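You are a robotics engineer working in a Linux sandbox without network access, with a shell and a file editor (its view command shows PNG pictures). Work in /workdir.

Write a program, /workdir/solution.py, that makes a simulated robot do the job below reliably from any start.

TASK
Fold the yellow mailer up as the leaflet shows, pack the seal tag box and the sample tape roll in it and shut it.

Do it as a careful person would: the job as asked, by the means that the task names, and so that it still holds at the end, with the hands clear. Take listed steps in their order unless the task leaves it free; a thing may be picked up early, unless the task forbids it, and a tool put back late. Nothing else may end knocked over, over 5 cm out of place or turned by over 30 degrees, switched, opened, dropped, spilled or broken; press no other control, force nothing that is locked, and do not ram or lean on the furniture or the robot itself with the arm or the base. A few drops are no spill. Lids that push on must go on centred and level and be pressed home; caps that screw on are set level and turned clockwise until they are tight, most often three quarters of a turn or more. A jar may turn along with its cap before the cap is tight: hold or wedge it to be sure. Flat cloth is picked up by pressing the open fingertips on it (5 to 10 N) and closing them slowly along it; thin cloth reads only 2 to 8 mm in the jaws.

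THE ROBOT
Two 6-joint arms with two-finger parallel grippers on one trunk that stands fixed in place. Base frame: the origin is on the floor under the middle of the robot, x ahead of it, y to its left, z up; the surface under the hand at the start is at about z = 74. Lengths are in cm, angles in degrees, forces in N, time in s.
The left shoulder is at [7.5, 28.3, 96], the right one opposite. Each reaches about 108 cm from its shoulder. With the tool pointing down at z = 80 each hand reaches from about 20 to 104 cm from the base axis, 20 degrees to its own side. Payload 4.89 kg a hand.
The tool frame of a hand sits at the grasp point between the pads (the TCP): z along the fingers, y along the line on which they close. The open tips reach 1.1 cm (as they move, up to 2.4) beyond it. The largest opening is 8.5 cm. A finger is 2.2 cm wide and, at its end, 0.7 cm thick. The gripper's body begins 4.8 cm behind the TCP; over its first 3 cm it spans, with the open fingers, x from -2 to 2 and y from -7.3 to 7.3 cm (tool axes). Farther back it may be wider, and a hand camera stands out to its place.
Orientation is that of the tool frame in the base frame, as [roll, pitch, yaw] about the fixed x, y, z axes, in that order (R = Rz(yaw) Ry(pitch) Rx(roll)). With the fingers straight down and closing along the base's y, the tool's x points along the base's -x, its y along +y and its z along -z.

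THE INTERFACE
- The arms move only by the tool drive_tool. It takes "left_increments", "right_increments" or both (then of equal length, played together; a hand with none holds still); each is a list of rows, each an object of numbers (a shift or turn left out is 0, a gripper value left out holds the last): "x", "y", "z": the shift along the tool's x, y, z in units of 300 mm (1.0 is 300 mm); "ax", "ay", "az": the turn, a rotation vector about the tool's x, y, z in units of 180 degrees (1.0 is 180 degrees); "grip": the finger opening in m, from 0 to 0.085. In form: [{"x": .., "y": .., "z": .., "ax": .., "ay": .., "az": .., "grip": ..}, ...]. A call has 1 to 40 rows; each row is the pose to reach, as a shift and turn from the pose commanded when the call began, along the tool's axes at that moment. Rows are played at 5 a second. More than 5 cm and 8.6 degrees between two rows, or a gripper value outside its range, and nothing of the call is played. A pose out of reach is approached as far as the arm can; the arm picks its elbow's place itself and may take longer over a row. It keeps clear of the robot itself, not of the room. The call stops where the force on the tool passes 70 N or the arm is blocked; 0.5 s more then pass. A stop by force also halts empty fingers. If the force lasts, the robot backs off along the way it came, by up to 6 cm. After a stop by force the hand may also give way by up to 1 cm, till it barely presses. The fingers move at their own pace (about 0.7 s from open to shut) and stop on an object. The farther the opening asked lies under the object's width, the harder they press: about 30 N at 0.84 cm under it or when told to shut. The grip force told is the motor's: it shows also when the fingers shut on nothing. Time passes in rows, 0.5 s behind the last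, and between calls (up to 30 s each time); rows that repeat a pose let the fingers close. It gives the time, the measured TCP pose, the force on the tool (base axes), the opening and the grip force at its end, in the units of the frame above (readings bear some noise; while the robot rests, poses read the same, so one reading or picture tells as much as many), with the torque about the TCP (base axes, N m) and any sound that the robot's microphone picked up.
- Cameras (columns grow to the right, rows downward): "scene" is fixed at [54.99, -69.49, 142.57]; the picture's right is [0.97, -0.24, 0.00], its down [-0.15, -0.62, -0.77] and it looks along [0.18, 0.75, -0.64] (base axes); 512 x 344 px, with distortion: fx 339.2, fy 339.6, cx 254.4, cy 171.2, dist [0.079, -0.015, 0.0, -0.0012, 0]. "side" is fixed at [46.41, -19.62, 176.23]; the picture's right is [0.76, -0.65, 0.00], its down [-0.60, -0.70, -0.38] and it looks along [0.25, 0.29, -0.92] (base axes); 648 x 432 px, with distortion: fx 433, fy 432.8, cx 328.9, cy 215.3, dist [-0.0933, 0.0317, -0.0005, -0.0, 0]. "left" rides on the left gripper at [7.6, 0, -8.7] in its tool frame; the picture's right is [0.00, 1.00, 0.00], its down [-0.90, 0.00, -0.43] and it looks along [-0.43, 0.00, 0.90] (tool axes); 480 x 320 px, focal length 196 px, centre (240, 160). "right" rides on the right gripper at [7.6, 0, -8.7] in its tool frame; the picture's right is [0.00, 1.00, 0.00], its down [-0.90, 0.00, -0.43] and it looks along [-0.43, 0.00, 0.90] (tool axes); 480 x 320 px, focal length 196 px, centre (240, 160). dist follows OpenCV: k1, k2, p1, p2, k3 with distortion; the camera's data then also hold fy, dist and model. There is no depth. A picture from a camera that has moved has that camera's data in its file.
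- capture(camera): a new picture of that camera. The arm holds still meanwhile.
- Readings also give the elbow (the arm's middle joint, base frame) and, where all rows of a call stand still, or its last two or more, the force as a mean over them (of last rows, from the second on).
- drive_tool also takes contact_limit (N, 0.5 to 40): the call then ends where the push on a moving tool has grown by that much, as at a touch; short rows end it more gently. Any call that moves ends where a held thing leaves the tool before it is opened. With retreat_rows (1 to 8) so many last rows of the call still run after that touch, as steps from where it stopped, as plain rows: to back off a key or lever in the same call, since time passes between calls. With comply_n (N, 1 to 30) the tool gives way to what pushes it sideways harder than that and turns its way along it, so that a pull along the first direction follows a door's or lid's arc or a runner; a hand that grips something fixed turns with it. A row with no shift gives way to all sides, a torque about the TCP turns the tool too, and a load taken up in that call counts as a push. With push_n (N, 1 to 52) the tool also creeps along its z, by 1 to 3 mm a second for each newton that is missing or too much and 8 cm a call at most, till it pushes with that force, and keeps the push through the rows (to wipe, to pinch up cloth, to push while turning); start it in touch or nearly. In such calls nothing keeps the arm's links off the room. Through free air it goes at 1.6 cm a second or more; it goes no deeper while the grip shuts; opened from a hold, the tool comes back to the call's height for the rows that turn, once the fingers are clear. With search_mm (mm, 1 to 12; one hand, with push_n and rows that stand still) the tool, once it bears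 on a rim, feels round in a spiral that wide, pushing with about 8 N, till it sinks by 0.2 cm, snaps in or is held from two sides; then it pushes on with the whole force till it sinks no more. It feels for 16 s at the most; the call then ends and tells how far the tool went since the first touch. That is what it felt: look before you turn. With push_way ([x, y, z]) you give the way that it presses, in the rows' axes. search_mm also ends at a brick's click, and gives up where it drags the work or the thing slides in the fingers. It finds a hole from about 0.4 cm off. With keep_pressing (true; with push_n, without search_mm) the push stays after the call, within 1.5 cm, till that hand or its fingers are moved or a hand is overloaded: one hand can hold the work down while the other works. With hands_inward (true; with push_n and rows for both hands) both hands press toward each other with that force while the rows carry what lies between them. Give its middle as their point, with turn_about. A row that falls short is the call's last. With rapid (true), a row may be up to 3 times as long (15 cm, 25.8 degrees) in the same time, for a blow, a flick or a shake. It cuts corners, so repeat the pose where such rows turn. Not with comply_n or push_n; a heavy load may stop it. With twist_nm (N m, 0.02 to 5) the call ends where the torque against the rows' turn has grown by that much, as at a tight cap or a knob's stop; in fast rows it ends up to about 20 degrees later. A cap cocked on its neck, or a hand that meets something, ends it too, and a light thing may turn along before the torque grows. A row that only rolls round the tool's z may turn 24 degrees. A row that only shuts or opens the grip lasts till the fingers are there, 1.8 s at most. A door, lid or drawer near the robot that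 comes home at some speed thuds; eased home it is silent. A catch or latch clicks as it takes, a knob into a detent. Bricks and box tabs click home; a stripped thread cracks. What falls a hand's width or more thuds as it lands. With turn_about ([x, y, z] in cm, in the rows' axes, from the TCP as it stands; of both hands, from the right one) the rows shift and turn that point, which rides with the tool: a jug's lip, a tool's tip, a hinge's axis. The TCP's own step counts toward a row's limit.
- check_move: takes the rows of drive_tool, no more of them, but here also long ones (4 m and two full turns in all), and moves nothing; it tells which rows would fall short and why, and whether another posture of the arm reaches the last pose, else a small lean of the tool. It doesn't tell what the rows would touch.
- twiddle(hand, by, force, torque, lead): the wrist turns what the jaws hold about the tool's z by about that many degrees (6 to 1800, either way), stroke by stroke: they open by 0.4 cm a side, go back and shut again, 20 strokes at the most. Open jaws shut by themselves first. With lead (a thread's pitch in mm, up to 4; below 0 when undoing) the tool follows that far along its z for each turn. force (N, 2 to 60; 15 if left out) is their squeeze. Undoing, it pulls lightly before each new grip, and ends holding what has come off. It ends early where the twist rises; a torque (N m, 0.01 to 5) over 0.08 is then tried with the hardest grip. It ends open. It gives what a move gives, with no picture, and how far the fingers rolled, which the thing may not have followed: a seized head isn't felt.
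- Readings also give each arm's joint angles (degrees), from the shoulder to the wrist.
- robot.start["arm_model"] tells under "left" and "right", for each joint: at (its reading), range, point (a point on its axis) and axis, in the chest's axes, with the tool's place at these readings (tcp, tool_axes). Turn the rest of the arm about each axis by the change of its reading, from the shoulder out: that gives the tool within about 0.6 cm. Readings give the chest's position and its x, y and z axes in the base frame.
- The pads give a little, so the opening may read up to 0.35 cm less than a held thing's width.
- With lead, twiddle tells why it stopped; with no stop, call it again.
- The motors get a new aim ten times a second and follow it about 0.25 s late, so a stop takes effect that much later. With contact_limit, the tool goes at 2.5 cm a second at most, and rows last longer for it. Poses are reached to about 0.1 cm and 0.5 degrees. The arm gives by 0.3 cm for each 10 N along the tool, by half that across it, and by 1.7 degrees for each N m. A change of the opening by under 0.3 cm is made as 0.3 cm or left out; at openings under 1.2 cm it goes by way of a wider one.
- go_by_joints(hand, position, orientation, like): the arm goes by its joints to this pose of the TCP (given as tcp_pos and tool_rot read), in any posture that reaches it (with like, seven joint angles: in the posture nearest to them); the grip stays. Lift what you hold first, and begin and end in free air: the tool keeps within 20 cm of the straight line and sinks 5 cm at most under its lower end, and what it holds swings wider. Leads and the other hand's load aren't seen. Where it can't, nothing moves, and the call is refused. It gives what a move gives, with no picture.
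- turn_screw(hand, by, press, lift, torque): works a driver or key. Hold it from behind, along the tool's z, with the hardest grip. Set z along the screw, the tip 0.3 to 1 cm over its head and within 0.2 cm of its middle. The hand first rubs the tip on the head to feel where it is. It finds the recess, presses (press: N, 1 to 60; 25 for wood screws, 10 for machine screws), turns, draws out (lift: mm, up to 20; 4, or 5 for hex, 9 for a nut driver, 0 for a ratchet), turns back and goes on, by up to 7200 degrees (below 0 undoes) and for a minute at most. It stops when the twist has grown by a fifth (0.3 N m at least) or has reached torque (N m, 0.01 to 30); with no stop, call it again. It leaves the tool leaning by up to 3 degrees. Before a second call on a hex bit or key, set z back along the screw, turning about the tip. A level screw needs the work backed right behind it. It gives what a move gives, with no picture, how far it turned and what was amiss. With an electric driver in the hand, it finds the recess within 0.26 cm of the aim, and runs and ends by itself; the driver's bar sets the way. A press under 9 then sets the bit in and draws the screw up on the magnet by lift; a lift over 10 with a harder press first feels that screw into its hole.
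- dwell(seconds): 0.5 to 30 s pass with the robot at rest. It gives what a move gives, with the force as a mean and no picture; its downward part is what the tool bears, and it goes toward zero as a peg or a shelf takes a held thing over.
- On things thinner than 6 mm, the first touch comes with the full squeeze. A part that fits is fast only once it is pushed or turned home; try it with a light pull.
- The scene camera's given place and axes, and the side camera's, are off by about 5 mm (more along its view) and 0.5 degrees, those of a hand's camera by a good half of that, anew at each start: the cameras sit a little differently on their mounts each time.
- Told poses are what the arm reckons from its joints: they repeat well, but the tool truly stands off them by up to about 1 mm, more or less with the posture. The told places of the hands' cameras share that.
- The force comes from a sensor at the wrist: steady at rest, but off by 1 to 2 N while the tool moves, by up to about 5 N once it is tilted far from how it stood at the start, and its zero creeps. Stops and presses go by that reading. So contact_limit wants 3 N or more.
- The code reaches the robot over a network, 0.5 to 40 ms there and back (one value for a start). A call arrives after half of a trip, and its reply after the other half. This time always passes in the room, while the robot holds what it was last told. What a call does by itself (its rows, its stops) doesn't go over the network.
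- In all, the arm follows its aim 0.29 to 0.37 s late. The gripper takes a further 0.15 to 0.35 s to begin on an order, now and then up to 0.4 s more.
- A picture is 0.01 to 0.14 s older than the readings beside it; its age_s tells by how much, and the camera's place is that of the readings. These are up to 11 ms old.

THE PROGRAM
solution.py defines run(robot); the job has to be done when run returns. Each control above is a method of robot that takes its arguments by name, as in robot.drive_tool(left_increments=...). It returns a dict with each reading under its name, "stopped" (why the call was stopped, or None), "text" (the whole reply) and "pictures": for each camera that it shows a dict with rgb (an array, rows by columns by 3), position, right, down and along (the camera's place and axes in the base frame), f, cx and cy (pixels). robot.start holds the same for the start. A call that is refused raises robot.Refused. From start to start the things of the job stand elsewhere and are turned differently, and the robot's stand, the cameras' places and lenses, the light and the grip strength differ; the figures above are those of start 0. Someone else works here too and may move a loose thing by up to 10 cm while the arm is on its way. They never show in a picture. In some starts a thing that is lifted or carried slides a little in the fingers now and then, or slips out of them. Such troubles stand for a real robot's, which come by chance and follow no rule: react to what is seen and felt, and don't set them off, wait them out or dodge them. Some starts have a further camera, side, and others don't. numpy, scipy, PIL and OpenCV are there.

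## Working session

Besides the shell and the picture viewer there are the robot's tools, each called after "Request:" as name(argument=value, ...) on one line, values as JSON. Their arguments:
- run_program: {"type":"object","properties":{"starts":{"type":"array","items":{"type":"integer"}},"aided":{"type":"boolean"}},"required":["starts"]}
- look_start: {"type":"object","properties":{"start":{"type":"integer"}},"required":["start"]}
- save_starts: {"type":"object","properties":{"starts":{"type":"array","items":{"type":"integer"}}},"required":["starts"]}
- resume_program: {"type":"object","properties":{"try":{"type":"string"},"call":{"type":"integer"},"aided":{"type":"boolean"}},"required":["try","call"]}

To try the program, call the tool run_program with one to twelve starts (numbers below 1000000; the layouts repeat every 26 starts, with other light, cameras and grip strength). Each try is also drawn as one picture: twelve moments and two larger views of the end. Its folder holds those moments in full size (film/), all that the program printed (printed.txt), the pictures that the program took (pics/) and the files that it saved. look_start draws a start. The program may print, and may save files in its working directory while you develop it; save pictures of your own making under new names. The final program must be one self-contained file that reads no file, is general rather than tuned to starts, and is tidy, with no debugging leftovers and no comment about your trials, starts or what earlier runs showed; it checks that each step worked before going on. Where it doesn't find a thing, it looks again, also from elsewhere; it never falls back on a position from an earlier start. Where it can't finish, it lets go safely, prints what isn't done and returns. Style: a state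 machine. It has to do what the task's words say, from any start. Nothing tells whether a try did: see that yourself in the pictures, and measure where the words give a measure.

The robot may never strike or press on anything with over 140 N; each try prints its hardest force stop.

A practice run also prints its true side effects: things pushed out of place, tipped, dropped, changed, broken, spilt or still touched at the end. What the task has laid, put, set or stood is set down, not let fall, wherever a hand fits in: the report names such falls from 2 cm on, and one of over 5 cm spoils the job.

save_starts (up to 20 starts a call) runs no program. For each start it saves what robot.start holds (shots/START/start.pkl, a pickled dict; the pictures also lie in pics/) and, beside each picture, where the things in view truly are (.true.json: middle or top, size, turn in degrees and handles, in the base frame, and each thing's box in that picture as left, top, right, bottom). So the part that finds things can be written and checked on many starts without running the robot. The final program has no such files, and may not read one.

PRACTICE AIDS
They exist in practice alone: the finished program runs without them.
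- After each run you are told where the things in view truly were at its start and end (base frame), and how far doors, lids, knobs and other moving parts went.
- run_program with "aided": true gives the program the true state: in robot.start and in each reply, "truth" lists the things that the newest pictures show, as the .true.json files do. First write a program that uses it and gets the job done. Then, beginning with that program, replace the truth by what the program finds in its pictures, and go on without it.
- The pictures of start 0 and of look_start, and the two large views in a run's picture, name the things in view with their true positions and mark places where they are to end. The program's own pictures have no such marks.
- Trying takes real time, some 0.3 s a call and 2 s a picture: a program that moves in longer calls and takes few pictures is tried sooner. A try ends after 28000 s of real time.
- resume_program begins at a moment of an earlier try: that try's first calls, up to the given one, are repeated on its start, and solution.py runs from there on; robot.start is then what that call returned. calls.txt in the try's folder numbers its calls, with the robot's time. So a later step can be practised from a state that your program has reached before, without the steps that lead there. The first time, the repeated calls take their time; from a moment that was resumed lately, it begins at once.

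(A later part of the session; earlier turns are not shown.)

```bash
cd /workdir && cat src/d_job.py
```

```text
# ---------------------------------------------------------------------------------------- moving

WALL_INSET, FLAP_INSET, PACK_INSET = 6.5, 2.3, 8.0      # from the table's edge to the mailer's middle
LOOKOUTS = (68, 0), (62, -16), (62, 16), (76, 0)        # places to look over the table from
PACK_LIMIT = WING - 0.9                                 # how far out in u things may lie and clear the wings
SQUEEZE = 0.55                                          # how far under a thing's width the jaws are set
FROM_FRONT = attitude(spin=90, side=25, back=-50)       # the right hand reaching in over the table's edge


class Skills:
    """The motions that the job is made of, in the frame of the mailer as it was last seen."""

    def __init__(self, robot):
        self.arms = Arms(robot)
        self.mount = {hand: np.zeros(6) for hand in HANDS}
        self.box = self.edge = None
        self.folds = {}

    def go(self, hand, path, **options):
        return self.arms.move({hand: path}, **options)

    def ease(self, hand, path, limit=15, hold=0):
        """Goes slowly where there is little room, and gives up at a touch."""
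        if not self.go(hand, path, limit=limit, hold=hold):
            raise Setback(f'the {hand} hand met something')

    def pinch(self, hand, pose, least, most):
        """Shuts the fingers on card of about this thickness."""
        self.go(hand, pose, hold=5)
        self.dbg('pinched %.2f' % self.arms.opening(hand), ())
        if not least < self.arms.opening(hand) < most:
            raise Setback(f'the {hand} hand missed its hold')

    def back_off(self):
        """Eases both hands' grips and draws them up from wherever they are."""
        for hand in HANDS:
            self.arms.settle(hand)
            opening = min(self.arms.opening(hand) + 1.2, 8.5) if self.arms.opening(hand) > 0.15 else 0.0
            self.go(hand, self.arms.shifted(hand, opening=opening), hold=3)
        for hand in HANDS:
            position, axes, opening = self.arms.aim[hand]
            if position[2] < TABLE_Z + 24:
                out = position - 7 * axes[:, 2]
                high = vec(*out[:2], TABLE_Z + 29)
                self.go(hand, [(out, axes, opening), (high, without_lean(axes), opening)], step=1.5)

    def look(self, poses):
        """Takes these hands to their poses and a picture with each."""
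        self.arms.move(poses, hold=2)
        views = [View(hand, self.arms.picture(hand), self.mount[hand], self.arms.aim) for hand in poses]
        self.record(views)
        return views

    def overview(self, x=68.0, y=0.0):
        """Pictures from high above this place."""
        middle = Frame(x, y, SQUARE)
        return self.look({HAND[end]: middle.tip((16 * end, 0, 36), attitude(back=8)) for end in ENDS})

    def station(self, inset):
        """The mailer's frame with its middle this far in from the table's edge, square to it."""
        return Frame(*self.edge.world((0, inset, 0))[:2], self.edge.yaw)

    def watch_pose(self, end, from_side=False):
        """The pose from which this end's hand sees the mailer from close by."""
        if from_side:
            return self.box.tip((end * 20, 4, 17), attitude(spin=95 * end, side=45 * end))
        return self.box.tip((end * 12.5, 3, 25.5), attitude(spin=-10 * end))

    def step_aside(self, working):
        """Takes the other hand out of the way of this one."""
        end = 1 if working == 'left' else -1
        self.go(HAND[end], self.box.tip((end * 26, 0, 24), attitude()))

    def press(self, hand, u, v, axes, newtons, opening=0.0, height=CARD):
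        """Comes down on the mailer and pins it to the table."""
        poses = [self.box.against((u, v, height + rise), UP, axes, opening) for rise in (14, 7.5, 0.3)]
        self.go(hand, poses[:2])
        self.go(hand, poses[2], step=1.0)
        self.arms.bear_down(hand, newtons)

    def let_go(self, hand):
        """Lifts a hand that has pinned the mailer."""
        self.arms.settle(hand)
        self.go(hand, [self.arms.shifted(hand, lift * UP) for lift in (0.7, 1.4, 3.0, 13)], step=3)

    def slide(self, goals, middle, across):
        """Slides the mailer through these frames under two fingertips, set this far to each side of a middle."""
        tracks = {end: [frame.world(middle + end * across) for frame in [self.box] + goals] for end in ENDS}
        for track in tracks.values():
            way = track[-1] - track[-2]
            track.append(track[-1] + 0.6 * way / max(np.linalg.norm(way), 0.3))

        def follow(stages, **options):
            self.arms.move({HAND[end]: [Frame(*track[k][:2], SQUARE).against(
                (0, 0, CARD + rise), UP, attitude(side=12 * end, back=-12)) for k, rise in stages]
                for end, track in tracks.items()}, **options)
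        follow([(0, 12), (0, 3.0)])
        follow([(0, -1.1)], step=0.7, hold=1)
        follow([(k + 1, -1.1) for k in range(len(goals) + 1)], step=1.0, hold=2)
        follow([(-1, -0.3), (-1, 0.6), (-1, 10)])
        self.box = goals[-1]

    def grip_pose(self, item, frame, rise, spare):
        """The hand's pose round a thing in this frame, raised so far and with so much room in the jaws."""
        position, axes, _ = frame.tip((0, 0, 0.6 + rise), attitude(back=-13), item.width)
        return position, axes, min(item.width + spare, 8.5)

    def has_grip(self, item):
        return self.arms.reply[item.hand + '_grip_force'] > 5 and abs(self.arms.opening(item.hand) - item.width) < 0.6

    def pick(self, item):
        """Grips a thing, provided that it still lies where it was seen."""
        frame = item.find(self.look({item.hand: self.grip_pose(item, item.frame, 11, 2.8)}))
        if frame is None or np.linalg.norm(frame.origin - item.frame.origin) > 3:
            return False
        if item.round:
            frame = Frame(frame.x, frame.y, item.frame.yaw)
        else:
            frame = Frame(frame.x, frame.y, item.frame.yaw + wrap(2 * (frame.yaw - item.frame.yaw)) / 2)
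        item.frame = frame
        self.go(item.hand, [self.grip_pose(item, frame, rise, 2.8) for rise in (9, 2.4)], step=2)
        if self.go(item.hand, self.grip_pose(item, frame, 0, 2.8), limit=8):
            self.go(item.hand, self.grip_pose(item, frame, 0, -SQUEEZE), hold=5)
        self.dbg('grip %.2f %.1f' % (self.arms.opening(item.hand), self.arms.reply[item.hand + '_grip_force']), ())
        if not self.has_grip(item):
            self.release(item, 2.8, 12)
        return self.has_grip(item)

    def carry(self, item, stages):
        """Takes the held thing through these (frame, rise). Tells whether it is still held."""
        poses = [self.grip_pose(item, frame, rise, -SQUEEZE) for frame, rise in stages]
        return self.go(item.hand, poses, step=2.5, carrying=True) and self.has_grip(item)

    def set_down(self, item, frame, floor):
        """Lowers the held thing till it bears. Tells whether that was on a floor this high, or on a flat thing there."""
        poses = [self.grip_pose(item, frame, floor + rise, -SQUEEZE) for rise in (2.5, 0.6, -0.15)]
        height = self.arms.aim[item.hand][0][2]
        self.go(item.hand, [pose for pose in poses if pose[0][2] < height], step=0.5, limit=6, carrying=True)
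        self.dbg('set down %.2f' % (self.arms.aim[item.hand][0][2] - poses[-1][0][2]), ())
        return self.arms.aim[item.hand][0][2] < poses[-1][0][2] + 2.4

    def release(self, item, spare, rise):
        """Opens the jaws so much wider than the thing and draws the hand back."""
        self.go(item.hand, self.arms.shifted(item.hand, opening=min(item.width + spare, 8.5)), hold=3)
        self.go(item.hand, self.arms.shifted(item.hand, -rise * self.arms.aim[item.hand][1][:, 2]), step=2.5)

    def stow(self, item, u):
        """Brings the held thing over the end wall and sets it on the mailer's floor, or else back beside it."""
        def at(u, v):
            return Frame(*self.box.world((u, v, 0))[:2], self.box.yaw)
        beside, above = at(19 * np.sign(self.box.local(item.frame.origin)[0]), -0.3), at(u, 0)
        held = self.carry(item, [(item.frame, 1.0), (beside, 1.0), (beside, 8.2), (above, 8.2)])
        if held and not self.set_down(item, at(u, 0.3), CARD) and self.has_grip(item):
            if self.carry(item, [(above, 8.2), (beside, 8.2), (beside, 3.0)]):
                self.set_down(item, beside, 0.0)
        self.release(item, 0.8, 12)

    def span(self, item):
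        """The least and the greatest u that a thing covers."""
        us = [self.box.local(corner)[0] for corner in item.frame.world(item.footprint)]
        return min(us), max(us)

    def nudge(self, item):
        """Pushes a thing along the mailer's floor toward the left end, with a fifth to spare as the mailer creeps too."""
        (left, right), v = self.span(item), self.box.local(item.frame.origin)[1]
        axes, first, last = attitude(back=-13), min(right + 2.2, 4.6), right + 0.9 - 1.2 * (left + PACK_LIMIT)
        self.go(item.hand, [self.box.tip((first, v - 0.2 * z, z), axes) for z in (16, 7.5)])
        self.ease(item.hand, self.box.tip((first, v, 1.0), axes), limit=6)
        self.go(item.hand, [self.box.tip((last, v, 1.0), axes), self.box.tip((last + 0.6, v, 1.2), axes)], step=0.8)
        self.go(item.hand, self.box.tip((last + 0.6, v - 3, 15), axes))

    def pull_clear(self, item):
        """Drags a thing away from the mailer's end under a fingertip."""
        u, v, _ = self.box.local(item.frame.origin)
        end = np.sign(u)
        axes = attitude(side=20 * end)
        self.go(item.hand, [self.box.tip((u + 3 * end, v, 16), axes), self.box.tip((u, v, 8), axes)])
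        self.go(item.hand, self.box.against((u, v, 0.9), UP, axes), step=1.0, limit=5)
        self.dbg('touch %.1f' % self.box.local(self.arms.aim[item.hand][0])[2], ())
        pressing = self.box.local(self.arms.aim[item.hand][0])[2] + tip_reach(0) * axes[2, 2] - 0.3
        stages = (0, pressing), (6, min(pressing, 1.8)), (10, min(pressing, 1.8)), (10, 12)
        self.go(item.hand, [self.box.tip((u + end * out, v, z), axes) for out, z in stages], step=0.8)

    def reach_under_front(self):
        """Brings the right fingertip under the front wall where it overhangs the table."""
        box = self.box
        self.go('right', [box.tip((17, -9, 14), attitude(spin=60, side=15, back=-15)),
                          box.tip((16.5, -11, 3), attitude(spin=90, side=25, back=-40))])
        self.ease('right', box.tip((16, -11, -2.4), FROM_FRONT))
        self.go('right', box.tip((4, -10.4, -2.4), FROM_FRONT), step=1.5)

    def leave_by_right(self):
        self.go('right', [self.box.tip((17.5, -10.5, 3), attitude(spin=90, side=25, back=-42)),
                          self.box.tip((20, -8, 15), attitude(spin=45, side=15, back=-10))])

    def crease_back_wall(self):
        """Pins the back wall and lifts all that lies in front of it, so that the lid will stand off the table."""
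        def lift(angle):
            along, normal = vec(0, -cos(angle), sin(angle)), vec(0, -sin(angle), -cos(angle))
            return self.box.against(vec(4, BACK, 0) + 15 * along, normal, FROM_FRONT)
        self.press('left', -3, 9.2, attitude(spin=-90, side=-12, back=8), 20)
        self.reach_under_front()
        self.go('right', [lift(a) for a in steps(0, 62, 5)], step=1.5, hold=3)
        self.dbg('lifted')
        self.go('right', [lift(a) for a in steps(62, 12, 8)], step=2.5)
        self.leave_by_right()
        self.let_go('left')
        self.folds['back'] = 25

    def push_lid(self, angle, out=0.0):
        """The right hand's pose that bears the lid with the back wall at this angle."""
        u, v, side, back = interpolate(angle, (45, 7.8, 23.2, 52, 0), (75, 7.8, 23.6, 42, 12), (95, 5, 24, 20, 12),
                                 (110, 3, 22.5, 8, 12), (134, 2, 15.5, 0, 18), (140, 2, 10, 0, 20))
        edge, normal = on_panel('back', u + out, v, {'back': angle})
        self.show({'back': angle}, 'tuck' if v > 21 else 'lid back')
        return self.box.under(edge, normal, attitude(side=side, back=back), interpolate(angle, (75, 2.4), (110, 0))[0])

    def push_front(self, angle):
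        """The right hand's pose that bears the front wall at this angle."""
        self.show({'front': angle}, 'front')
        return self.box.against(*on_panel('front', 4.0, -9.9, {'front': angle}), FROM_FRONT)

    def hold_base(self):
        """Pins the mailer by its floor."""
        self.press('left', -5.2, 0.3, attitude(side=-4, back=-15), 35)

    def reach_under_lid(self):
        """Brings the right fingertip in under the lid from the side. Gives the angle at which it is there."""
        angle = np.clip(self.folds['back'] - 11, 13, 75)
        self.go('right', [self.box.tip((24, 4, 22), attitude(side=30)), self.push_lid(angle + 6, 9)])
        self.go('right', [self.push_lid(angle, 4), self.push_lid(angle)], step=1.5)
        return angle

    def lift_lid(self):
        """Raises the back wall by the lid, so that it springs back to about half way."""
        self.go('right', [self.push_lid(a) for a in steps(self.reach_under_lid(), 92, 5)], step=1.8, hold=2)
        self.dbg('lid up')
        self.go('right', [self.push_lid(a) for a in steps(92, 38, 7)] + [self.push_lid(38, 8)], step=2.5)
        self.go('right', self.box.tip((24, 4, 22), attitude(side=30)))
        self.folds['back'] = 39

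    def lift_front(self):
        """Raises the front wall, so that it springs back to about half way."""
        self.reach_under_front()
        self.go('right', [self.push_front(a) for a in steps(-10, 104, 10)], step=0.9, hold=2)
        self.dbg('front up')
        self.go('right', [self.push_front(a) for a in steps(104, 20, 15)])
        self.leave_by_right()
        self.folds['front'] = 49

    def overfold_back_wall(self):
        """Bends the back wall so far forward that it springs back to upright."""
        self.press('left', -19, 0, attitude(spin=-90, side=-15), 30, opening=6.0)
        angles = np.r_[steps(self.reach_under_lid(), 134, 5), steps(136, 140, 2), steps(144, 162, 3)]
        self.go('right', [self.push_lid(a) for a in angles], step=1.8)
        self.arms.wait(5)
        self.dbg('back over')
        self.go('right', [self.push_lid(a) for a in angles[::-1] if a > 78] + [self.push_lid(78, 10)], step=2)
        self.go('right', self.box.tip((18, 6, 27), attitude(side=10)))
        self.folds['back'] = 91
        self.let_go('left')

    def holding_front(self, end, angle, opening, out=0.0):
        """The pose of this end's hand astride the front wall, with the wall at this angle."""
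        axes, shift = placement('front', {'front': angle})
        self.show({'front': angle}, 'front')
        return self.box.tip(axes @ vec(5 * end, FRONT - 2.4 - out, HINGE_Z) + shift,
                            attitude(spin=90 * end, side=18 * end, back=angle - 90), opening)

    def take_front(self, end, upright):
        """Takes the front wall near this end and holds it at this angle."""
        hand, rest = HAND[end], self.folds['front']
        self.go(hand, [self.holding_front(end, angle, 2.6, out) for angle, out in ((80, 11), (rest, 5.2))], step=3)
        self.ease(hand, self.holding_front(end, rest, 2.6, 0.1))
        self.pinch(hand, self.holding_front(end, rest, 0), 0.15, 0.6)
        self.go(hand, [self.holding_front(end, a, 0) for a in steps(rest, upright, 6)], swing=6, hold=2)
        self.folds['front'] = upright
        self.dbg('front upright')

    def leave_front(self, end, rest):
        """Eases the front wall back to where it rests and lets go of it."""
        hand = HAND[end]
        self.go(hand, [self.holding_front(end, a, 0) for a in steps(self.folds['front'], rest, 7)])
        self.go(hand, self.arms.shifted(hand, opening=2.6), hold=3)
        stages = (rest, 5.5), (max(rest, 80), 11)
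        self.go(hand, [self.holding_front(end, angle, 2.6, out) for angle, out in stages], step=3)
        self.folds['front'] = rest

    def drag(self, hand, goal):
        """Takes the mailer, which this hand grips, along the table to the goal."""
        position, axes, opening = self.arms.aim[hand]
        self.go(hand, (goal.world(self.box.local(position)), goal.axes @ self.box.axes.T @ axes, opening),
                step=0.8, swing=2, hold=2)
        self.box = goal

    def right_back_wall(self, end):
        """Nudges the back wall upright again by the top of the lid."""
        def push(angle):
            return self.box.against(*on_panel('back', 2 * end, 24, {'back': angle}), attitude(side=10 * end, back=14))
        self.go(HAND[end], [self.box.tip((end * 20, 0, 26), attitude(side=10 * end)),
                            self.box.tip((end * 18, 13, 24), attitude(side=10 * end, back=14)), push(68)])
        self.go(HAND[end], [push(a) for a in steps(68, 99, 6)], step=1.8, hold=3)
        self.dbg('back pushed')
        self.go(HAND[end], [push(88), push(78), self.box.tip((end * 18, 10, 26), attitude(side=10 * end, back=14)),
                            self.box.tip((end * 24, -6, 18), attitude())])
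        self.dbg('back free')

    def fold_ears(self, end):
        """Overfolds both ears with a fingertip. It pushes low and a little upward, which keeps the ear's
        tip out of the slot in the floor."""
        box, hand = self.box, HAND[end]
        for side, wall in ((1, 'back'), (-1, 'front')):
            ear = f'{hand} {wall} ear'

            def push(angle, gap=0.0):
                point, normal = on_panel(ear, end * (EAR + 3.7), side * 7.4, {'back': 81, 'front': 87, ear: angle})
                lean = interpolate(angle, (-50, 25), (20, 8), (90, 0), (155, -25))[0]
                self.show({ear: angle, 'back': 85}, ear)
                return box.against(point + gap * normal, normal, attitude(side=55 * end, back=side * lean))
            wide = [box.tip((end * 21, 0, 8), attitude(side=45 * end)),
                    box.tip((end * 18, side * 11, 4), attitude(side=55 * end, back=side * 25))]
            self.go(hand, wide + [push(-45, 1.0)])
            self.ease(hand, [push(a) for a in steps(-45, 155, 12)], limit=14, hold=8)
            self.dbg('ear over')
            clear = box.tip((end * 15, 0, 4), attitude(side=55 * end))
            self.go(hand, [push(a, 0.3) for a in steps(155, 85, 15)] + [clear], step=2)
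            self.folds[ear] = 86
        self.go(hand, box.tip((end * 22, -4, 14), attitude(side=20 * end)))

    def lift_flap(self, end):
        """Lifts the end flap from under the table's edge till it stands against the ears."""
        box, hand = self.box, HAND[end]
        outer = hand + ' outer'
        axes = attitude(spin=90 * end, side=10 * end, back=-47)
        self.go(hand, [box.tip((end * 20, -6, 12), attitude(spin=70 * end, side=10 * end, back=-20)),
                       box.tip((end * 20, -6.5, 2), attitude(spin=90 * end, side=10 * end, back=-38))], step=2.5)
        way_under = (-6.3, -1.2), (-5.2, -2.2), (-4, -2.2)
        self.ease(hand, [box.tip((end * 20, v, z), axes) for v, z in way_under], limit=10)

        def raised(angle):
            spin, side, back, u, v = interpolate(angle, (30, 90, 10, -47, 20, -4.8), (55, 74, 32, -38, 20, -4.8),
                                           (72, 40, 28, -25, 20.3, -3.2), (90, 0, 12, -15, 20.6, -1.5))
            self.show({outer: angle}, hand + ' inner')
            return box.under(*on_panel(outer, end * u, v, {outer: angle}), attitude(end * spin, end * side, back), 1.9)
        self.go(hand, [raised(x) for x in steps(0, 90, 5)], step=1.4, swing=7)
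        self.dbg('lift')

    def astride(self, end, z, opening, side=0.0):
        """The pose of this end's hand with the end wall between its fingers and their tips this high."""
        self.show(dict.fromkeys(flap_of(end), 90), ' '.join(flap_of(end)))
        v, back = interpolate(z, (2.1, 3.0, -36), (3.6, -0.7, -15), (8, -1.5, -15))
        return self.box.tip((end * EAR, v, z), attitude(side=end * side, back=back), opening)

    def roll_flap(self, end):
        """Tips the upright flap over the ears and brings it down between the fingers."""
        self.go(HAND[end], [self.astride(end, 9.8, 0, 8), self.astride(end, 8.3, 6, 8)], step=0.3, hold=3)
        self.go(HAND[end], [self.astride(end, 3.6, 6, 6), self.astride(end, 1.9, 6)], step=0.7)
        self.dbg('in')

    def catch_flap(self, end):
        """Takes a flap that has sprung half open between the fingers again."""
        def around(angle, opening, out=0.0):
            axes = attitude(side=end * (105 - angle), back=-15)
            point, normal = on_panel(HAND[end] + ' outer', end * (OUTER + 4.3), -1, {HAND[end] + ' outer': angle})
            self.show({**dict.fromkeys(flap_of(end), 55), HAND[end] + ' outer': angle}, ' '.join(flap_of(end)))
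            return self.box.tip(point + 0.2 * normal + end * opening / 2 * axes[:, 1] - out * axes[:, 2], axes, opening)
        rest = np.clip(self.bent(HAND[end] + ' outer') - 6, 38, 70)
        self.go(HAND[end], [self.box.tip((end * 22, -3, 18), attitude(side=end * 30), 7), around(rest, 7, 7)], step=3)
        self.ease(HAND[end], around(rest, 7))
        self.go(HAND[end], [around(a, 7) for a in steps(rest, 88, 6)] + [around(88, 4.2)], step=0.4, swing=4)
        self.dbg('caught')
        self.go(HAND[end], self.astride(end, 1.9, 4.5), step=0.5, swing=4)
        self.dbg('in')

    def latch_flap(self, end):
        """Squeezes the rolled flap onto the ears and bears down till its tab clicks. Gives the angle
        at which the flap should now stand."""
        hand, clicks = HAND[end], self.arms.clicks
        for squeeze, depth in (0.4, -0.6), (0.4, -1.0), (0.0, -1.0), (0.6, -1.1):
            closing = (1.9, 4.5), (1.9, 3.0), (2.0, 1.8), (2.1, squeeze, 2)
            self.go(hand, [self.astride(end, *stage) for stage in closing], step=0.1, hold=5)
            thickness = self.arms.opening(hand)
            self.dbg('pinch %.1f %.1f' % (thickness, self.arms.reply[hand + '_grip_force']))
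            if 0.75 < thickness < 1.25:
                self.go(hand, self.astride(end, depth, squeeze, 2), step=0.2, hold=4)
                self.dbg('down %.2f' % self.box.local(self.arms.measured(hand)[0] + 2.4 * self.arms.measured(hand)[1][:, 2])[2])
                self.go(hand, self.astride(end, 1.7, squeeze, 2), step=0.5)
            if thickness < 0.75 or self.arms.clicks > clicks:
                break
        self.go(hand, self.astride(end, 1.9, 2.6), hold=3)
        self.go(hand, [self.astride(end, z, 2.6) for z in (3.6, 10)], step=2)
        self.dbg('free')
        return 90 if self.arms.clicks > clicks else 50 if thickness > 0.75 else 0

    def holding_end(self, end, rise, opening):
        """The pose of this end's hand astride its finished end wall."""
        return self.box.tip((end * EAR, -1.6 - 0.4 * rise, 3.2 + rise), attitude(back=-25), opening)

    def take_end(self, end):
        """Holds the mailer by a finished end wall."""
        self.go(HAND[end], [self.holding_end(end, rise, 3.4) for rise in (12, 4.8)], step=3)
        self.ease(HAND[end], self.holding_end(end, 0, 3.4))
        self.pinch(HAND[end], self.holding_end(end, 0, 0), 0.6, 1.6)

    def leave_end(self, end):
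        self.go(HAND[end], self.holding_end(end, 0, 2.6), hold=3)
        clear = self.box.tip((end * 24, -8, 16), attitude(back=-10))
        self.go(HAND[end], [self.holding_end(end, 5, 2.6), clear], step=3)

    def fold_wing(self, end):
        """Overfolds a wing of the upright lid with a fingertip."""
        box, hand = self.box, HAND[end]
        wing = hand + ' wing'

        def push(angle, gap=0.0):
            lid = interpolate(angle, (0, 0), (25, 8), (90, 0), (160, -6))[0]
            point, normal = on_panel(wing, end * 12.3, 16.6, {'back': 89, 'lid': lid, wing: angle})
            self.show({'lid': lid, wing: angle}, wing)
            lean = interpolate(angle, (0, 18), (90, -5), (160, -28))[0]
            return box.against(point + gap * normal, normal, attitude(side=55 * end, back=lean))
        self.go(hand, [box.tip((end * 22, 2, 14), attitude(side=45 * end)),
                       box.tip((end * 18, 9, 13), attitude(side=55 * end, back=18)), push(-10, 1.0)])
        self.go(hand, [push(a) for a in steps(-10, 162, 12)], step=1.0, hold=8)
        self.dbg('wing over')
        clear = box.tip((end * 15, -2, 12), attitude(side=55 * end))
        self.go(hand, [push(a, 0.3) for a in steps(162, 85, 15)] + [clear], step=2)
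        self.folds[wing] = 88
        self.go(hand, box.tip((end * 22, -6, 16), attitude(side=15 * end)))

    def crease_tuck(self):
        """Takes the tuck by its faces and bends it just so far that its spring will hold the lid shut."""
        box = self.box

        def grip(tuck, opening, out=0.0):
            lid = -15 * min(1, tuck / 100)
            axes, shift = placement('tuck', {'back': 89, 'lid': lid, 'tuck': tuck})
            self.show({'lid': lid, 'tuck': tuck}, 'tuck')
            return box.tip(axes @ vec(4, TUCK + 2.0 + out, HINGE_Z) + shift,
                           attitude(spin=90, back=1 - lid - tuck), opening)
        self.go('right', [box.tip((16, -2, 26), attitude(spin=45)), grip(0, 5, 6), grip(0, 5)], step=3)
        self.pinch('right', grip(0, 0), 0.15, 0.6)
        self.go('right', [grip(a, 0) for a in steps(0, 108, 6)], swing=6, hold=3)
        self.dbg('tuck over')
        self.go('right', [grip(a, 0) for a in steps(108, 58, 7)])
        self.go('right', grip(58, 3), hold=3)
        self.go('right', grip(58, 3, 6), step=2)
        self.folds['tuck'] = 56

    def spanning(self, front, back):
        """The right hand's pose with its fingertips at these two points."""
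        _, run, climb = back - front
        return self.box.tip((front + back) / 2, attitude(spin=90, back=-np.degrees(np.arctan2(climb, run))),
                            np.hypot(run, climb))

    def squeeze_tuck(self):
        """Folds the tuck under the lid between the right hand's fingers, with the lid half way down."""
        def squeezing(lid, tuck, reach, rise=0.0):
            self.show({'lid': lid, 'tuck': tuck}, 'tuck lid')
            front, hinge, corner = on_tuck(lid, tuck, reach), on_lid(lid, 0), on_lid(lid, TUCK - LID)
            width = max(np.interp(front[2], (hinge[2], corner[2]), (hinge[1], corner[1])) - front[1], 4.2)
            return self.spanning(front + rise * UP, front + vec(0, width, rise))
        ajar, rest = max(self.bent('lid'), 0), max(self.bent('tuck'), 56)
        self.go('right', [self.box.tip((6, -2, 27), attitude(spin=90, back=-20), 4), squeezing(ajar, rest, 3.8, 4)])
        path = [squeezing(ajar + lid, max(tuck, rest), 3.8) for lid, tuck in ((0, 56), (4, 75), (9, 92), (15, 108))]
        self.go('right', path + [squeezing(lid, 112, 3.4) for lid in steps(min(ajar + 20, 42), 42, 5)], step=0.7)
        self.dbg('lid 42')

    def swing_lid_down(self):
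        """Guides the squeezed tuck in behind the front wall, lets it go there and bears the lid down."""
        def guiding(lid, tuck, reach):
            self.show({'lid': lid, 'tuck': tuck}, 'tuck lid')
            return self.spanning(on_tuck(lid, tuck, reach), on_lid(lid, 5.8))

        def bearing(lid):
            self.show({'lid': lid, 'tuck': 180 - lid}, 'tuck lid')
            return self.spanning(on_lid(lid, 5.8) - vec(0, 7, 0), on_lid(lid, 5.8))
        stages = (50, 114, 3.1), (57, 116, 2.9), (63, 116, 2.7), (69, 113, 2.45), (75, 109, 2.2)
        self.go('right', [guiding(*stage) for stage in stages], step=0.3, swing=3, hold=2)
        self.dbg('lid 74')
        self.go('right', bearing(78), step=0.25, swing=3, hold=2)
        self.dbg('lid 78')
        self.go('right', bearing(95), step=0.25, hold=2)
        self.dbg('down')
        self.go('right', self.arms.shifted('right', 6 * UP), step=0.7)
        self.folds.update({'lid': 90, 'tuck': 90})

    def hold_corner(self):
        """Pins the mailer by the top of its left front corner, which the lid leaves free."""
        self.press('left', -8.6, FRONT, attitude(side=-45), 13, height=6.3)

    def open_lid(self):
        """Hooks a fingertip under the tuck and bends the lid back, so that it stands nearly upright again."""
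        axes = attitude(side=65)

        def lifting(lid, out=0.0):
            self.show({'lid': lid}, 'tuck')
            edge, normal = on_panel('tuck', 7.76 + out, TUCK + 2.2, {**self.folds, 'lid': lid})
            return self.box.under(edge - CARD * normal, -normal, axes, 2.2)
        first = self.bent('lid') + 7
        self.go('right', [self.box.tip((24, -6, 16), attitude(side=40)), lifting(first, 6)])
        self.ease('right', lifting(first))
        self.go('right', [lifting(lid) for lid in steps(first, -32, 6)], step=1.2, hold=8)
        self.dbg('lid back')
        self.go('right', [lifting(lid) for lid in steps(-32, 20, 8)] + [lifting(20, 7)], step=2)
        self.folds['lid'] = 2

    def press_top(self, end, u, v):
        """Presses the shut mailer's top flush at this place with one end's hand, unless something bears it up."""
        hand, poses = HAND[end], [self.box.tip((u, v, z), attitude(spin=90 * end)) for z in (13, 9, 6.05)]
        self.step_aside(hand)
        self.go(hand, poses[:2], step=2, hold=2)
        self.go(hand, poses[2], limit=14)
        self.dbg('pressed')
        self.go(hand, poses[0], step=1.5)
```

```bash
cd /workdir && cat src/e_states.py src/dev.py; cat tmp/t4.py tmp/lk.py
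```

```text
# ---------------------------------------------------------------------------------------- the job

class Job(Skills):
    """The state machine. Each state is a method that does one step and names the next state. Most steps
    lead to 'inspect', which measures what they did and goes on, or back, by that."""

    def __init__(self, robot):
        super().__init__(robot)
        self.tag_box, self.roll = self.items = things_to_pack()
        self.packed = self.seated = False
        self.nudges_left = 2
        self.doubts = []
        self.end = self.item = None

    @property
    def open_ends(self):
        """The ends whose flaps are not yet rolled in, in the order of work."""
        return [end for end in (1, -1) if self.bent(*flap_of(end)) < 75]

    def survey(self):
        """Finds the flat blank, the things to pack and the table's edge."""
        views = []
        for x, y in LOOKOUTS:
            views += self.overview(x, y)
            self.box, self.folds, match = search_mailer(views, {})
            self.edge = table_edge(views)
            for item in self.items:
                item.frame = item.find(views)
            self.cmp('survey %.2f' % match, items=True)
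            if match > 0.85 and self.edge and all(item.frame for item in self.items):
                break
        else:
            raise Trouble("the mailer, a thing to pack or the table's edge cannot be found")
        if self.in_the_way():
            return 'park'
        return 'turn' if self.off_station(WALL_INSET, 0.6, 2) else 'calibrate'

    def lane(self):
        """The least and the greatest y that the blank will sweep over."""
        ys = np.concatenate(mailer_faces(self.box, {}, 300 * UP))[:, 1]
        return min(ys.min(), -SWEEP - 2), max(ys.max(), SWEEP + 2)

    def in_the_way(self):
        """The things to pack that lie in that lane."""
        low, high = self.lane()
        return [item for item in self.items if low - item.radius - 1.5 < item.frame.y < high + item.radius + 1.5]

    def off_station(self, inset, reach, degrees):
        """Whether the mailer is farther from that station, or more turned, than this."""
        goal = self.station(inset)
        u, v, _ = goal.local(self.box.origin)
        return abs(u) > 4 * reach or abs(v) > reach or abs(wrap(self.box.yaw - goal.yaw)) > degrees

    def park(self):
        """Sets aside what the blank would sweep over."""
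        low, high = self.lane()
        for item in self.in_the_way():
            y = high + item.radius + 5 if item.hand == 'left' else low - item.radius - 5
            spot = Frame(np.clip(item.frame.x, self.edge.x + 12, 76), y, SQUARE)
            if self.pick(item):
                if self.carry(item, [(item.frame, 1.0), (spot, 1.0)]):
                    self.set_down(item, spot, 0.0)
                self.release(item, 2.8, 10)
        return 'survey'

    def turn(self):
        """Turns the flat blank a stage toward square, or, once it is nearly so, slides it to the table's edge."""
        goals = [self.station(WALL_INSET)]
        swing = wrap(goals[0].yaw - self.box.yaw)
        if abs(swing) > 12:
            swing = np.clip(1.2 * swing, -70, 70)
            goals = [Frame(*(vec(FAR_LIMIT - SWEEP, 0, 0) - turn(UP, yaw) @ PIVOT)[:2], yaw)
                     for yaw in steps(self.box.yaw, self.box.yaw + swing, 6)]
        self.slide(goals, PIVOT, turn(UP, SQUARE - self.box.yaw - swing / 2) @ vec(12, 0, 0))
        return 'survey'

    def calibrate(self):
        """Learns from the flat blank how the cameras sit on the hands."""
        views = self.overview()
        for spin, u, v, z, side in (90, 13, 4, 20, 0), (-60, 22, 4, 24, 10):
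            views += self.look({HAND[end]: self.box.tip((u * end, v, z), attitude(spin * end, side * end))
                                for end in ENDS})
        box, mount = calibrate(views, self.box)
        for view in views:
            view.mount = mount[view.hand]
        edge = table_edge(views)
        if edge is None or min(fit_mailer([view], box, {}, reaches=())[2] for view in views) < 0.85:
            return 'survey'
        self.box, self.mount, self.edge = box, mount, edge
        self.cmp('calibrated edge %.2f %.2f' % (self.edge.x, self.edge.yaw))
        return 'survey' if self.off_station(WALL_INSET, 1.0, 3) else 'crease'

    def measure(self, poses=None):
        """Looks at the mailer: where it is and how its creases stand. With both hands free, it also
        searches for a mailer that is not where it was."""
        free = self.loose_creases()
        views = self.look(poses or {HAND[end]: self.watch_pose(end, self.bent('lid') > 75) for end in ENDS})
        box, folds, match = read_mailer(views, self.box, self.folds, free, self.doubts)
        for x, y in () if poses else LOOKOUTS:
            if match < 0.85:
                wide = self.overview(x, y)
                guess = search_mailer(wide, self.folds)[0] or self.box
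                fit = read_mailer(wide, guess, self.folds, free, [[name] for name in free] + self.doubts)
                if fit[2] > match:
                    views, (box, folds, match) = wide, fit
        if match < 0.75:
            raise Setback('the mailer cannot be made out')
        self.cmp_doubts = self.doubts
        self.box, self.folds, self.doubts = box, folds, []
        self.cmp('seen %.2f %s' % (match, ' '.join('%s=%d' % (SH(n), folds.get(n, 0)) for n in dict.fromkeys(free + [d[0] for d in self.cmp_doubts]))))
        return views

    def loose_creases(self):
        """The creases that nothing holds at this stage."""
        return ['back', 'front'] if len(self.open_ends) == 2 else ['lid', 'tuck']

    def bent(self, *names):
        """The least angle of these creases."""
        return min(self.folds.get(name, 0.0) for name in names)

    def inspect(self):
        """Names the first step of the leaflet that is still to do."""
        views = self.measure()
        if len(self.open_ends) == 2:
            if self.bent('back') < 10:
                return 'survey'
            if self.bent('back', 'front') < 32:
                return 'place' if self.off_station(WALL_INSET, 1.0, 3.5) else 'walls'
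            if self.off_station(WALL_INSET, 6, 12):
                return 'place'
            if self.bent('back') < 66:
                return 'overfold'
        for self.end in self.open_ends[::-1]:
            if self.bent(*ears_of(self.end)) < 55:
                return 'ears'
        if self.open_ends:
            self.end = self.open_ends[0]
            return 'roll_end'
        if self.bent('lid') > 82:
            return 'done' if self.seated else 'seat_ends'
        if self.bent('lid') > 25:
            return 'press_home' if self.bent('lid') > 66 else 'lid_again'
        if self.off_station(PACK_INSET, 1.5, 5):
            return 'square'
        if not self.packed:
            return self.packing_step(views)
        for self.end in (1, -1):
            if self.bent(HAND[self.end] + ' wing') < 55:
                return 'wing'
        return 'tuck' if self.bent('tuck') < 40 else 'lid'

    def within(self, place, length, width):
        """Whether this place is so near the mailer's middle in u and in v."""
        u, v, _ = self.box.local(place)
        return abs(u) < length and abs(v) < width

    def packing_step(self, views):
        """Names what is next to do for the first thing that does not yet lie in its place."""
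        for self.item in self.items:
            item = self.item
            glimpses = [place for _, place in item.sightings(views) if self.within(place, 28, 14)]
            inside = [Frame(*place[:2], SQUARE) for place in glimpses if self.within(place, OUTER, BACK)]
            item.frame = (item.find(views, 'not yellow') or inside[0]) if inside else item.find(views)
            for x, y in LOOKOUTS:
                item.frame = item.frame or item.find(self.overview(x, y))
            if item.frame is None and glimpses:
                item.frame = Frame(*glimpses[0][:2], SQUARE)
                return 'free_item'
            if item.frame is None:
                raise Trouble(f'the {item.name} cannot be found')
            self.dbg('%s %.2f %s %.0f %s' % (item.name, item.score, self.box.local(item.frame.origin)[:2], item.frame.yaw - self.box.yaw, np.round(self.span(item), 2)), ())
            if not self.within(item.frame.origin, OUTER, BACK):
                return 'free_item' if self.within(item.frame.origin, 17, 11) else 'pack'
            if self.nudges_left and self.span(item)[0] > 0.7 - PACK_LIMIT:
                return 'make_room'
            self.nudges_left = 0
        self.packed = True
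        self.end = 1
        return 'wing'

    def place(self):
        """Slides the half-folded mailer back to the table's edge by its end flaps."""
        self.slide([self.station(WALL_INSET)], np.zeros(3), vec(13, 0, 0))
        return 'inspect'

    def crease(self):
        """Gives the back wall its first bend."""
        self.doubts = [['back']]
        self.crease_back_wall()
        return 'walls'

    def walls(self):
        """Raises the back wall, and then the front wall, about half way."""
        self.hold_base()
        self.measure({'right': self.watch_pose(1)})
        if self.bent('back') < 16:
            self.let_go('left')
            return 'crease'
        if self.bent('back') < 32:
            self.doubts = [['back']]
            self.lift_lid()
            self.measure({'right': self.watch_pose(1)})
        if self.bent('back') >= 32 > self.bent('front') and not self.off_station(WALL_INSET, 1.3, 4):
            self.doubts = [['front']]
            self.lift_front()
        self.let_go('left')
        return 'inspect'

    def overfold(self):
        """Sets the back wall upright; that levers its ears backward."""
        self.doubts = [['back']]
        self.overfold_back_wall()
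        self.folds.update({ear: -38 for end in ENDS for ear in ears_of(end)[:1]})
        return 'inspect'

    def ears(self):
        """Folds in the two ears of one end."""
        self.doubts = [[ear] for ear in ears_of(self.end)]
        self.hold_for(self.end, 88)
        self.fold_ears(self.end)
        self.measure({HAND[self.end]: self.watch_pose(self.end, from_side=True)})
        self.unhold_for(self.end)
        return 'inspect'

    def hold_for(self, end, upright):
        """Steadies the mailer with the other hand: by its end wall, or by the front wall till there is one."""
        if -end in self.open_ends:
            self.take_front(-end, upright)
        else:
            self.take_end(-end)

    def unhold_for(self, end):
        if -end in self.open_ends:
            self.leave_front(-end, 50 if end in self.open_ends else 90)
        else:
            self.leave_end(-end)

    def roll_end(self):
        """Rolls one end's flap over its ears and latches it in the floor."""
        end = self.end
        self.doubts = [flap_of(end)]
        self.hold_for(end, 91.5)
        self.drag(HAND[-end], self.station(FLAP_INSET))
        if -end in self.open_ends:
            self.right_back_wall(end)
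        if self.bent(*flap_of(end)) > 30:
            self.catch_flap(end)
        else:
            self.lift_flap(end)
            self.roll_flap(end)
        self.folds.update({'back': 89, **dict.fromkeys(flap_of(end), self.latch_flap(end))})
        self.measure({HAND[end]: self.watch_pose(end)})
        if end not in self.open_ends:
            self.folds.update({'back': 89, 'front': 90, **dict.fromkeys(ears_of(end) + flap_of(end), 90)})
        elif self.bent(*flap_of(end)) < 8:
            self.folds.update(dict.fromkeys(ears_of(end), 50))
        if not self.open_ends:
            self.drag(HAND[-end], self.station(PACK_INSET))
        self.unhold_for(end)
        return 'inspect'

    def square(self):
        """Brings the open box back to where it is packed."""
        self.step_aside('right')
        self.take_end(1)
        self.drag('right', self.station(PACK_INSET))
        self.leave_end(1)
        return 'inspect'

    def pack(self):
        """Puts one thing in the box."""
        self.step_aside(self.item.hand)
        if self.pick(self.item):
            self.stow(self.item, 2.0 if self.item is self.roll else -2.0)
        self.dbg('packed', ('side', self.item.hand))
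        return 'inspect'

    def free_item(self):
        """Frees a thing that lies too close to the box to be gripped, or not flat."""
        self.step_aside(self.item.hand)
        self.pull_clear(self.item)
        return 'inspect'

    def make_room(self):
        """Moves the tag box aside for the roll."""
        self.nudges_left -= 1
        self.step_aside('left')
        self.nudge(self.tag_box)
        self.dbg('packed', ('side', 'left'))
        return 'inspect'

    def wing(self):
        """Folds in one wing of the lid."""
        self.doubts = [[HAND[self.end] + ' wing']]
        self.take_end(-self.end)
        self.fold_wing(self.end)
        self.leave_end(-self.end)
        return 'inspect'

    def tuck(self):
        """Creases the lid's tuck."""
        self.doubts = [['tuck']]
        self.take_end(-1)
        self.crease_tuck()
        self.leave_end(-1)
        return 'inspect'

    def lid(self):
        """Shuts the lid with its tuck inside."""
        self.doubts = [['lid'], ['tuck']]
        self.step_aside('right')
        self.squeeze_tuck()
        self.swing_lid_down()
        return 'press_home'

    def lid_again(self):
        """Opens a lid whose tuck has missed the front wall, and shuts it anew."""
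        self.hold_corner()
        self.open_lid()
        self.doubts = [['lid']]
        self.measure({'right': self.watch_pose(1)})
        self.doubts = [['lid'], ['tuck']]
        if self.bent('lid') > 28:
            self.let_go('left')
            return 'inspect'
        self.squeeze_tuck()
        self.let_go('left')
        self.step_aside('right')
        self.swing_lid_down()
        return 'press_home'

    def press_home(self):
        """Presses the shut lid flush."""
        self.doubts = [['lid'], ['tuck']]
        self.press_top(1, 0, -3.4)
        self.folds['lid'] = 90
        return 'inspect'

    def seat_ends(self):
        """Presses both end walls home, since holding the mailer by them can ease them up."""
        self.doubts = [['lid'], ['tuck']]
        for end in ENDS:
            self.press_top(end, end * OUTER, 0)
        self.seated = True
        return 'inspect'

    def recover(self):
        """Gets the hands clear after a setback."""
        self.back_off()
        self.doubts = [[name] for name in self.loose_creases()] + self.doubts
        return 'inspect' if self.bent('back') > 10 else 'survey'

    def give_up(self, reason):
        """Says what is left to do and lets go."""
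        to_do = ['folding'] * bool(self.open_ends) + ['packing'] * (not self.packed) + ['shutting']
        print(f'Not done: {", ".join(to_do)} the mailer, as {reason}.')
        try:
            self.back_off()
        except (Setback, self.arms.robot.Refused) as halt:
            print(f'The hands stay where they are: {halt}')


VISITS = {'survey': 24, 'park': 6, 'turn': 12, 'inspect': 60, 'ears': 5, 'roll_end': 5,
          'pack': 12, 'free_item': 6, 'wing': 5, 'recover': 8}      # how often a state may be entered; others thrice


def run(robot):
    job, visits, state = Job(robot), Counter(), 'survey'
    job = Dev(robot); state = job.first_state()
    while state != 'done':
        visits[state] += 1
        job.enter(state)
        try:
            if visits[state] > VISITS.get(state, 3):
                raise Trouble(f'the step "{state}" did not work')
            state = getattr(job, state)()
        except (Setback, robot.Refused) as reason:
            print(f'{state}: {reason}')
            state = 'recover'
        except Trouble as reason:
            job.give_up(reason)
            return
    print('The mailer is folded, packed and shut.')
import pickle
np.set_printoptions(suppress=True, precision=2, linewidth=200)
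import builtins
def print(*a):
    with open('log.txt','a') as f: builtins.print(*a,file=f)
PIV={'front wall':(0,-5.16),'back wall':(0,5.16),'left outer wall':(-9.32,0),'right outer wall':(9.32,0)}
def SH(n): return ''.join(w[0] for w in n.split()) if ' ' in n else n
def fmt(d): return ' '.join('%s=%s'%kv for kv in sorted(d.items()))
class Dev(Job):
    truth={}; count=0; state=''
    def __init__(s,robot):
        robot=Counting(robot); super().__init__(robot); s.robot=robot; s.pics=[]; s.truth={}; s.aided='truth' in robot.start
        s.cams=[c for c in ('side','scene') if c in robot.start.get('pictures',{})] or ['side','scene']
        def picture(camera):
            r=robot.capture(camera=camera); s.take(r); s.pics.append((camera,r['pictures'][camera],dict(s.arms.aim))); return r['pictures'][camera]
        s.arms.picture=picture
    def take(s,r):
        t=r.get('truth')
        if t:
            for x in (t['things'] if isinstance(t, dict) else t): s.truth[x['name']] = x
    def note(s, cams):
        if s.aided:
            for c in cams:
                if c in s.cams or c in HANDS: s.take(s.robot.capture(camera=c))
    def record(s,views):
        if s.folds: s.note(('side',) if 'side' in s.cams else ('scene',))
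        s.count+=1; f=s.true_pose()
        pickle.dump(dict(state=s.state,pics=s.pics,truth=s.truth,true=f and (f.x,f.y,f.yaw),box=s.box and (s.box.x,s.box.y,s.box.yaw),folds=dict(s.folds),doubts=s.doubts,open_ends=list(s.open_ends),edge=s.edge and (s.edge.x,s.edge.y,s.edge.yaw),call=CALLS[0],mount=s.mount,packed=s.packed,angles=s.angles()),open('look%02d.pkl'%s.count,'wb'))
        s.pics=[]; s.last=s.truth; s.truth={}
    def angles(s): return {SH(n.replace('yellow mailer ', '')): round(t['now']) for n, t in s.truth.items() if 'now' in t and abs(t['now'])>1}
    def true_pose(s):
        m=s.truth.get('yellow mailer'); A=[];B=[]
        for n,uv in PIV.items():
            t=s.truth.get('yellow mailer '+n)
            if t: A.append(uv);B.append(t['pivot'][:2])
        if m: A.append((0,0)); B.append(m['centre'][:2])
        if len(A)<2: return m and Frame(*m['centre'][:2],m['yaw'])
        A=np.array(A);B=np.array(B);A0=A-A.mean(0);B0=B-B.mean(0)
        yaw=np.degrees(np.arctan2((A0[:,0]*B0[:,1]-A0[:,1]*B0[:,0]).sum(),(A0*B0).sum()))
        return Frame(*(B.mean(0)-turn(UP,yaw)[:2,:2]@A.mean(0)),yaw)
    def off(s):
        f=s.true_pose(); m=s.truth.get('yellow mailer',{})
        return 'd%s %.1f%s'%(s.box.local(f.origin)[:2],wrap(f.yaw-s.box.yaw),' t%s'%m['tilt'] if m.get('tilt') else '') if f and s.box else ''
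    def cmp(s,tag,items=False):
        s.truth=s.last; out=''
        if items:
            out='edge '+('%.2f %.1f'%(s.edge.x,s.edge.yaw) if s.edge else 'none')
            for it in s.items:
                t=s.truth.get(it.name); out+=' | %.2f '%it.score
                if it.frame: out+='(%.0f %.0f)'%(it.frame.x,it.frame.y)+(' %s'%(t['centre'][:2]-it.frame.origin[:2]) if t else '')
        print('*%d'%s.count,tag,s.box and '(%.1f %.1f %.1f)'%(s.box.x,s.box.y,s.box.yaw),s.off(),fmt(s.angles()),out); s.truth={}
    def dbg(s, tag, cams=('side',)):
        s.truth={}; s.note(cams if 'side' in s.cams else [c.replace('side','scene') for c in cams]); a=s.arms
        its=' '.join('%s%s'%(SH(it.name),s.box.local(s.truth[it.name]['centre'])) for it in s.items if it.name in s.truth and tag=='packed')
        print(' ',tag,s.off(),fmt({k:v for k,v in s.angles().items() if abs(v-s.shown.get(k,0))>1}),its,'L',np.round(s.box.axes.T@a.force('left')),'R',np.round(s.box.axes.T@a.force('right')))
        s.shown={**s.shown,**s.angles()}; s.truth={}
    shown={}
    def first_state(s): return 'survey'
    def enter(s,state):
        s.state=state
        if state!='inspect': print('==',state,s.end if state in('ears','roll_end','wing') else '','t=%d'%s.arms.reply['t'],'c=%d'%CALLS[0])
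CALLS=[0]
_drive=Arms.drive
def _d(s,plan,**k):
    _drive(s,plan,**k); t=s.reply['text']
    if s.reply['stopped'] and 'limit' not in k or 'passed its limit' in t: print('   STOP',s.reply['stopped'][:100])
    for l in t.split('\n'):
        if l.strip() and not l.startswith(('t:','left_','right_','chest','truth','stopped','played','left joints','right joints','stops so far')): print('   #',l[:160])
Arms.drive=_d
class Counting:
    def __init__(s,r): s.r=r; s.start=r.start; s.Refused=r.Refused
    def __getattr__(s,n):
        def f(**k): CALLS[0]+=1; return getattr(s.r,n)(**k)
        return f
Job.show=lambda *a: None

Arms.dbg=lambda s,h,a: s.reply['stopped'] or print('   # resync',h,'%.1f'%a)
import sys,pickle,glob,numpy as np,time
sys.path.insert(0,'/workdir')
import solution as S
for run in sys.argv[1:]:
  for f in sorted(glob.glob(f'/workdir/runs/{run}/look*.pkl')):
    d=pickle.load(open(f,'rb')); t=d['truth']
    if not d['true'] or d['packed'] or d['state']!='inspect' or len(d['pics'])<2: continue
    T=S.Frame(*d['true']); views=None
    for it in S.things_to_pack():
        if it.name not in t: continue
        p=T.local(np.array(t[it.name]['centre']))
        if abs(p[0])>9: continue
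        views=views or [S.View(h,pic,d['mount'][h],aim) for h,pic,aim in d['pics'][-2:]]
        out=''
        for tint in ('cool','not yellow'):
            fr=it.find(views,tint)
            out+=' | %.2f '%it.score+('%5.2f %5.2f %3.0f'%(*(T.local(fr.origin)-p)[:2],0 if it.round else (fr.yaw-t[it.name]['yaw'])%180-90) if fr else '      None      ')
        print(run[4:],f[-6:-4],it.name[:4],'%5.1f'%p[0],out)
import sys,pickle,numpy as np,cv2
sys.path[:0]=['/workdir']
import solution as S
LONG={'bw':'back','fw':'front','lid':'lid','tf':'tuck'}
for h in S.HANDS:
    c=h[0]; LONG.update({c+'be':h+' back ear',c+'fe':h+' front ear',c+'lw':h+' wing',c+'ow':h+' outer',c+'wt':h+' top',c+'iw':h+' inner'})
def load(run,k):
    d=pickle.load(open('/workdir/runs/%s/look%02d.pkl'%(run,k),'rb'))
    d['views']=[S.View(h,p,d['mount'][h],aim) for h,p,aim in d['pics']]
    d['real']={LONG[S.SH(n.replace('yellow mailer ',''))]:t['now'] for n,t in d['truth'].items() if 'now' in t}
    return d
def draw(d,frame=None,folds=None,crop=None,sc=1):
    out=[]
    for v,(h,p,aim) in zip(d['views'],d['pics']):
        im=np.asarray(p['rgb'])[:,:,::-1].copy(); im=cv2.resize(im,None,fx=sc,fy=sc,interpolation=cv2.INTER_CUBIC)
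        if frame:
            for q in S.mailer_outline(folds)([frame.x,frame.y,frame.yaw],v): cv2.polylines(im,[((q+.5)*sc-.5).round().astype(np.int32)],True,(255,0,0),1)
        out.append(im)
    return np.hstack(out)
if __name__=='__main__':
    rows=[draw(load(a.split(':')[0],int(a.split(':')[1]))) for a in sys.argv[1:]]
    w=max(r.shape[1] for r in rows); cv2.imwrite('/workdir/tmp/a.png',np.vstack([np.pad(r,((0,0),(0,w-r.shape[1]),(0,0))) for r in rows]))
```

```bash
cd /workdir && ls runs/050_start132 runs/050_start132/pics; cat runs/050_start132/printed.txt; cat runs/050_start132/calls.txt; ls shots; cat runs/050_start132/pics/006_left.json
```

```text
runs/050_start132:
calls.txt
film
film.png
pics
printed.txt
solution.py

runs/050_start132/pics:
000_left.json
000_left.png
000_right.json
000_right.png
000_scene.json
000_scene.png
000_side.json
000_side.png
002_left.json
002_left.png
003_right.json
003_right.png
006_left.json
006_left.png
008_left.json
008_left.png
009_right.json
009_right.png
012_left.json
012_left.png
014_left.json
014_left.png
015_right.json
015_right.png
018_left.json
018_left.png
020_left.json
020_left.png
021_right.json
021_right.png
024_left.json
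024_left.png
026_left.json
026_left.png
027_right.json
027_right.png
030_left.json
030_left.png
032_left.json
032_left.png
033_right.json
033_right.png
036_left.json
036_left.png
038_left.json
038_left.png
039_right.json
039_right.png
Not done: folding, packing, shutting the mailer, as the step "park" did not work.
1 2.5 s drive_tool
2 2.5 s capture
3 2.5 s capture
4 6.7 s drive_tool
5 6.7 s capture
6 9.2 s drive_tool
7 9.2 s capture
8 9.2 s capture
9 13.6 s drive_tool
10 13.7 s capture
11 16.1 s drive_tool
12 16.2 s capture
13 16.2 s capture
14 20.4 s drive_tool
15 20.4 s capture
16 22.9 s drive_tool
17 22.9 s capture
18 23.0 s capture
19 27.4 s drive_tool
20 27.4 s capture
21 29.9 s drive_tool
22 29.9 s capture
23 30.0 s capture
24 34.2 s drive_tool
25 34.2 s capture
26 36.7 s drive_tool
27 36.7 s capture
28 36.8 s capture
29 41.0 s drive_tool
30 41.0 s capture
31 43.5 s drive_tool
32 43.5 s capture
33 43.6 s capture
34 46.8 s drive_tool
35 48.2 s drive_tool
0
1
10
11
12
13
14
15
16
17
18
19
2
20
21
22
23
24
25
3
4
5
6
7
8
9
{"position": [56.71, 22.83, 94.4], "right": [0.1035, 0.9946, 0.0015], "down": [0.7756, -0.0817, 0.6259], "along": [0.6226, -0.0636, -0.7799], "f": 195.8, "cx": 240.0, "cy": 160.0, "age_s": 0.073}
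```

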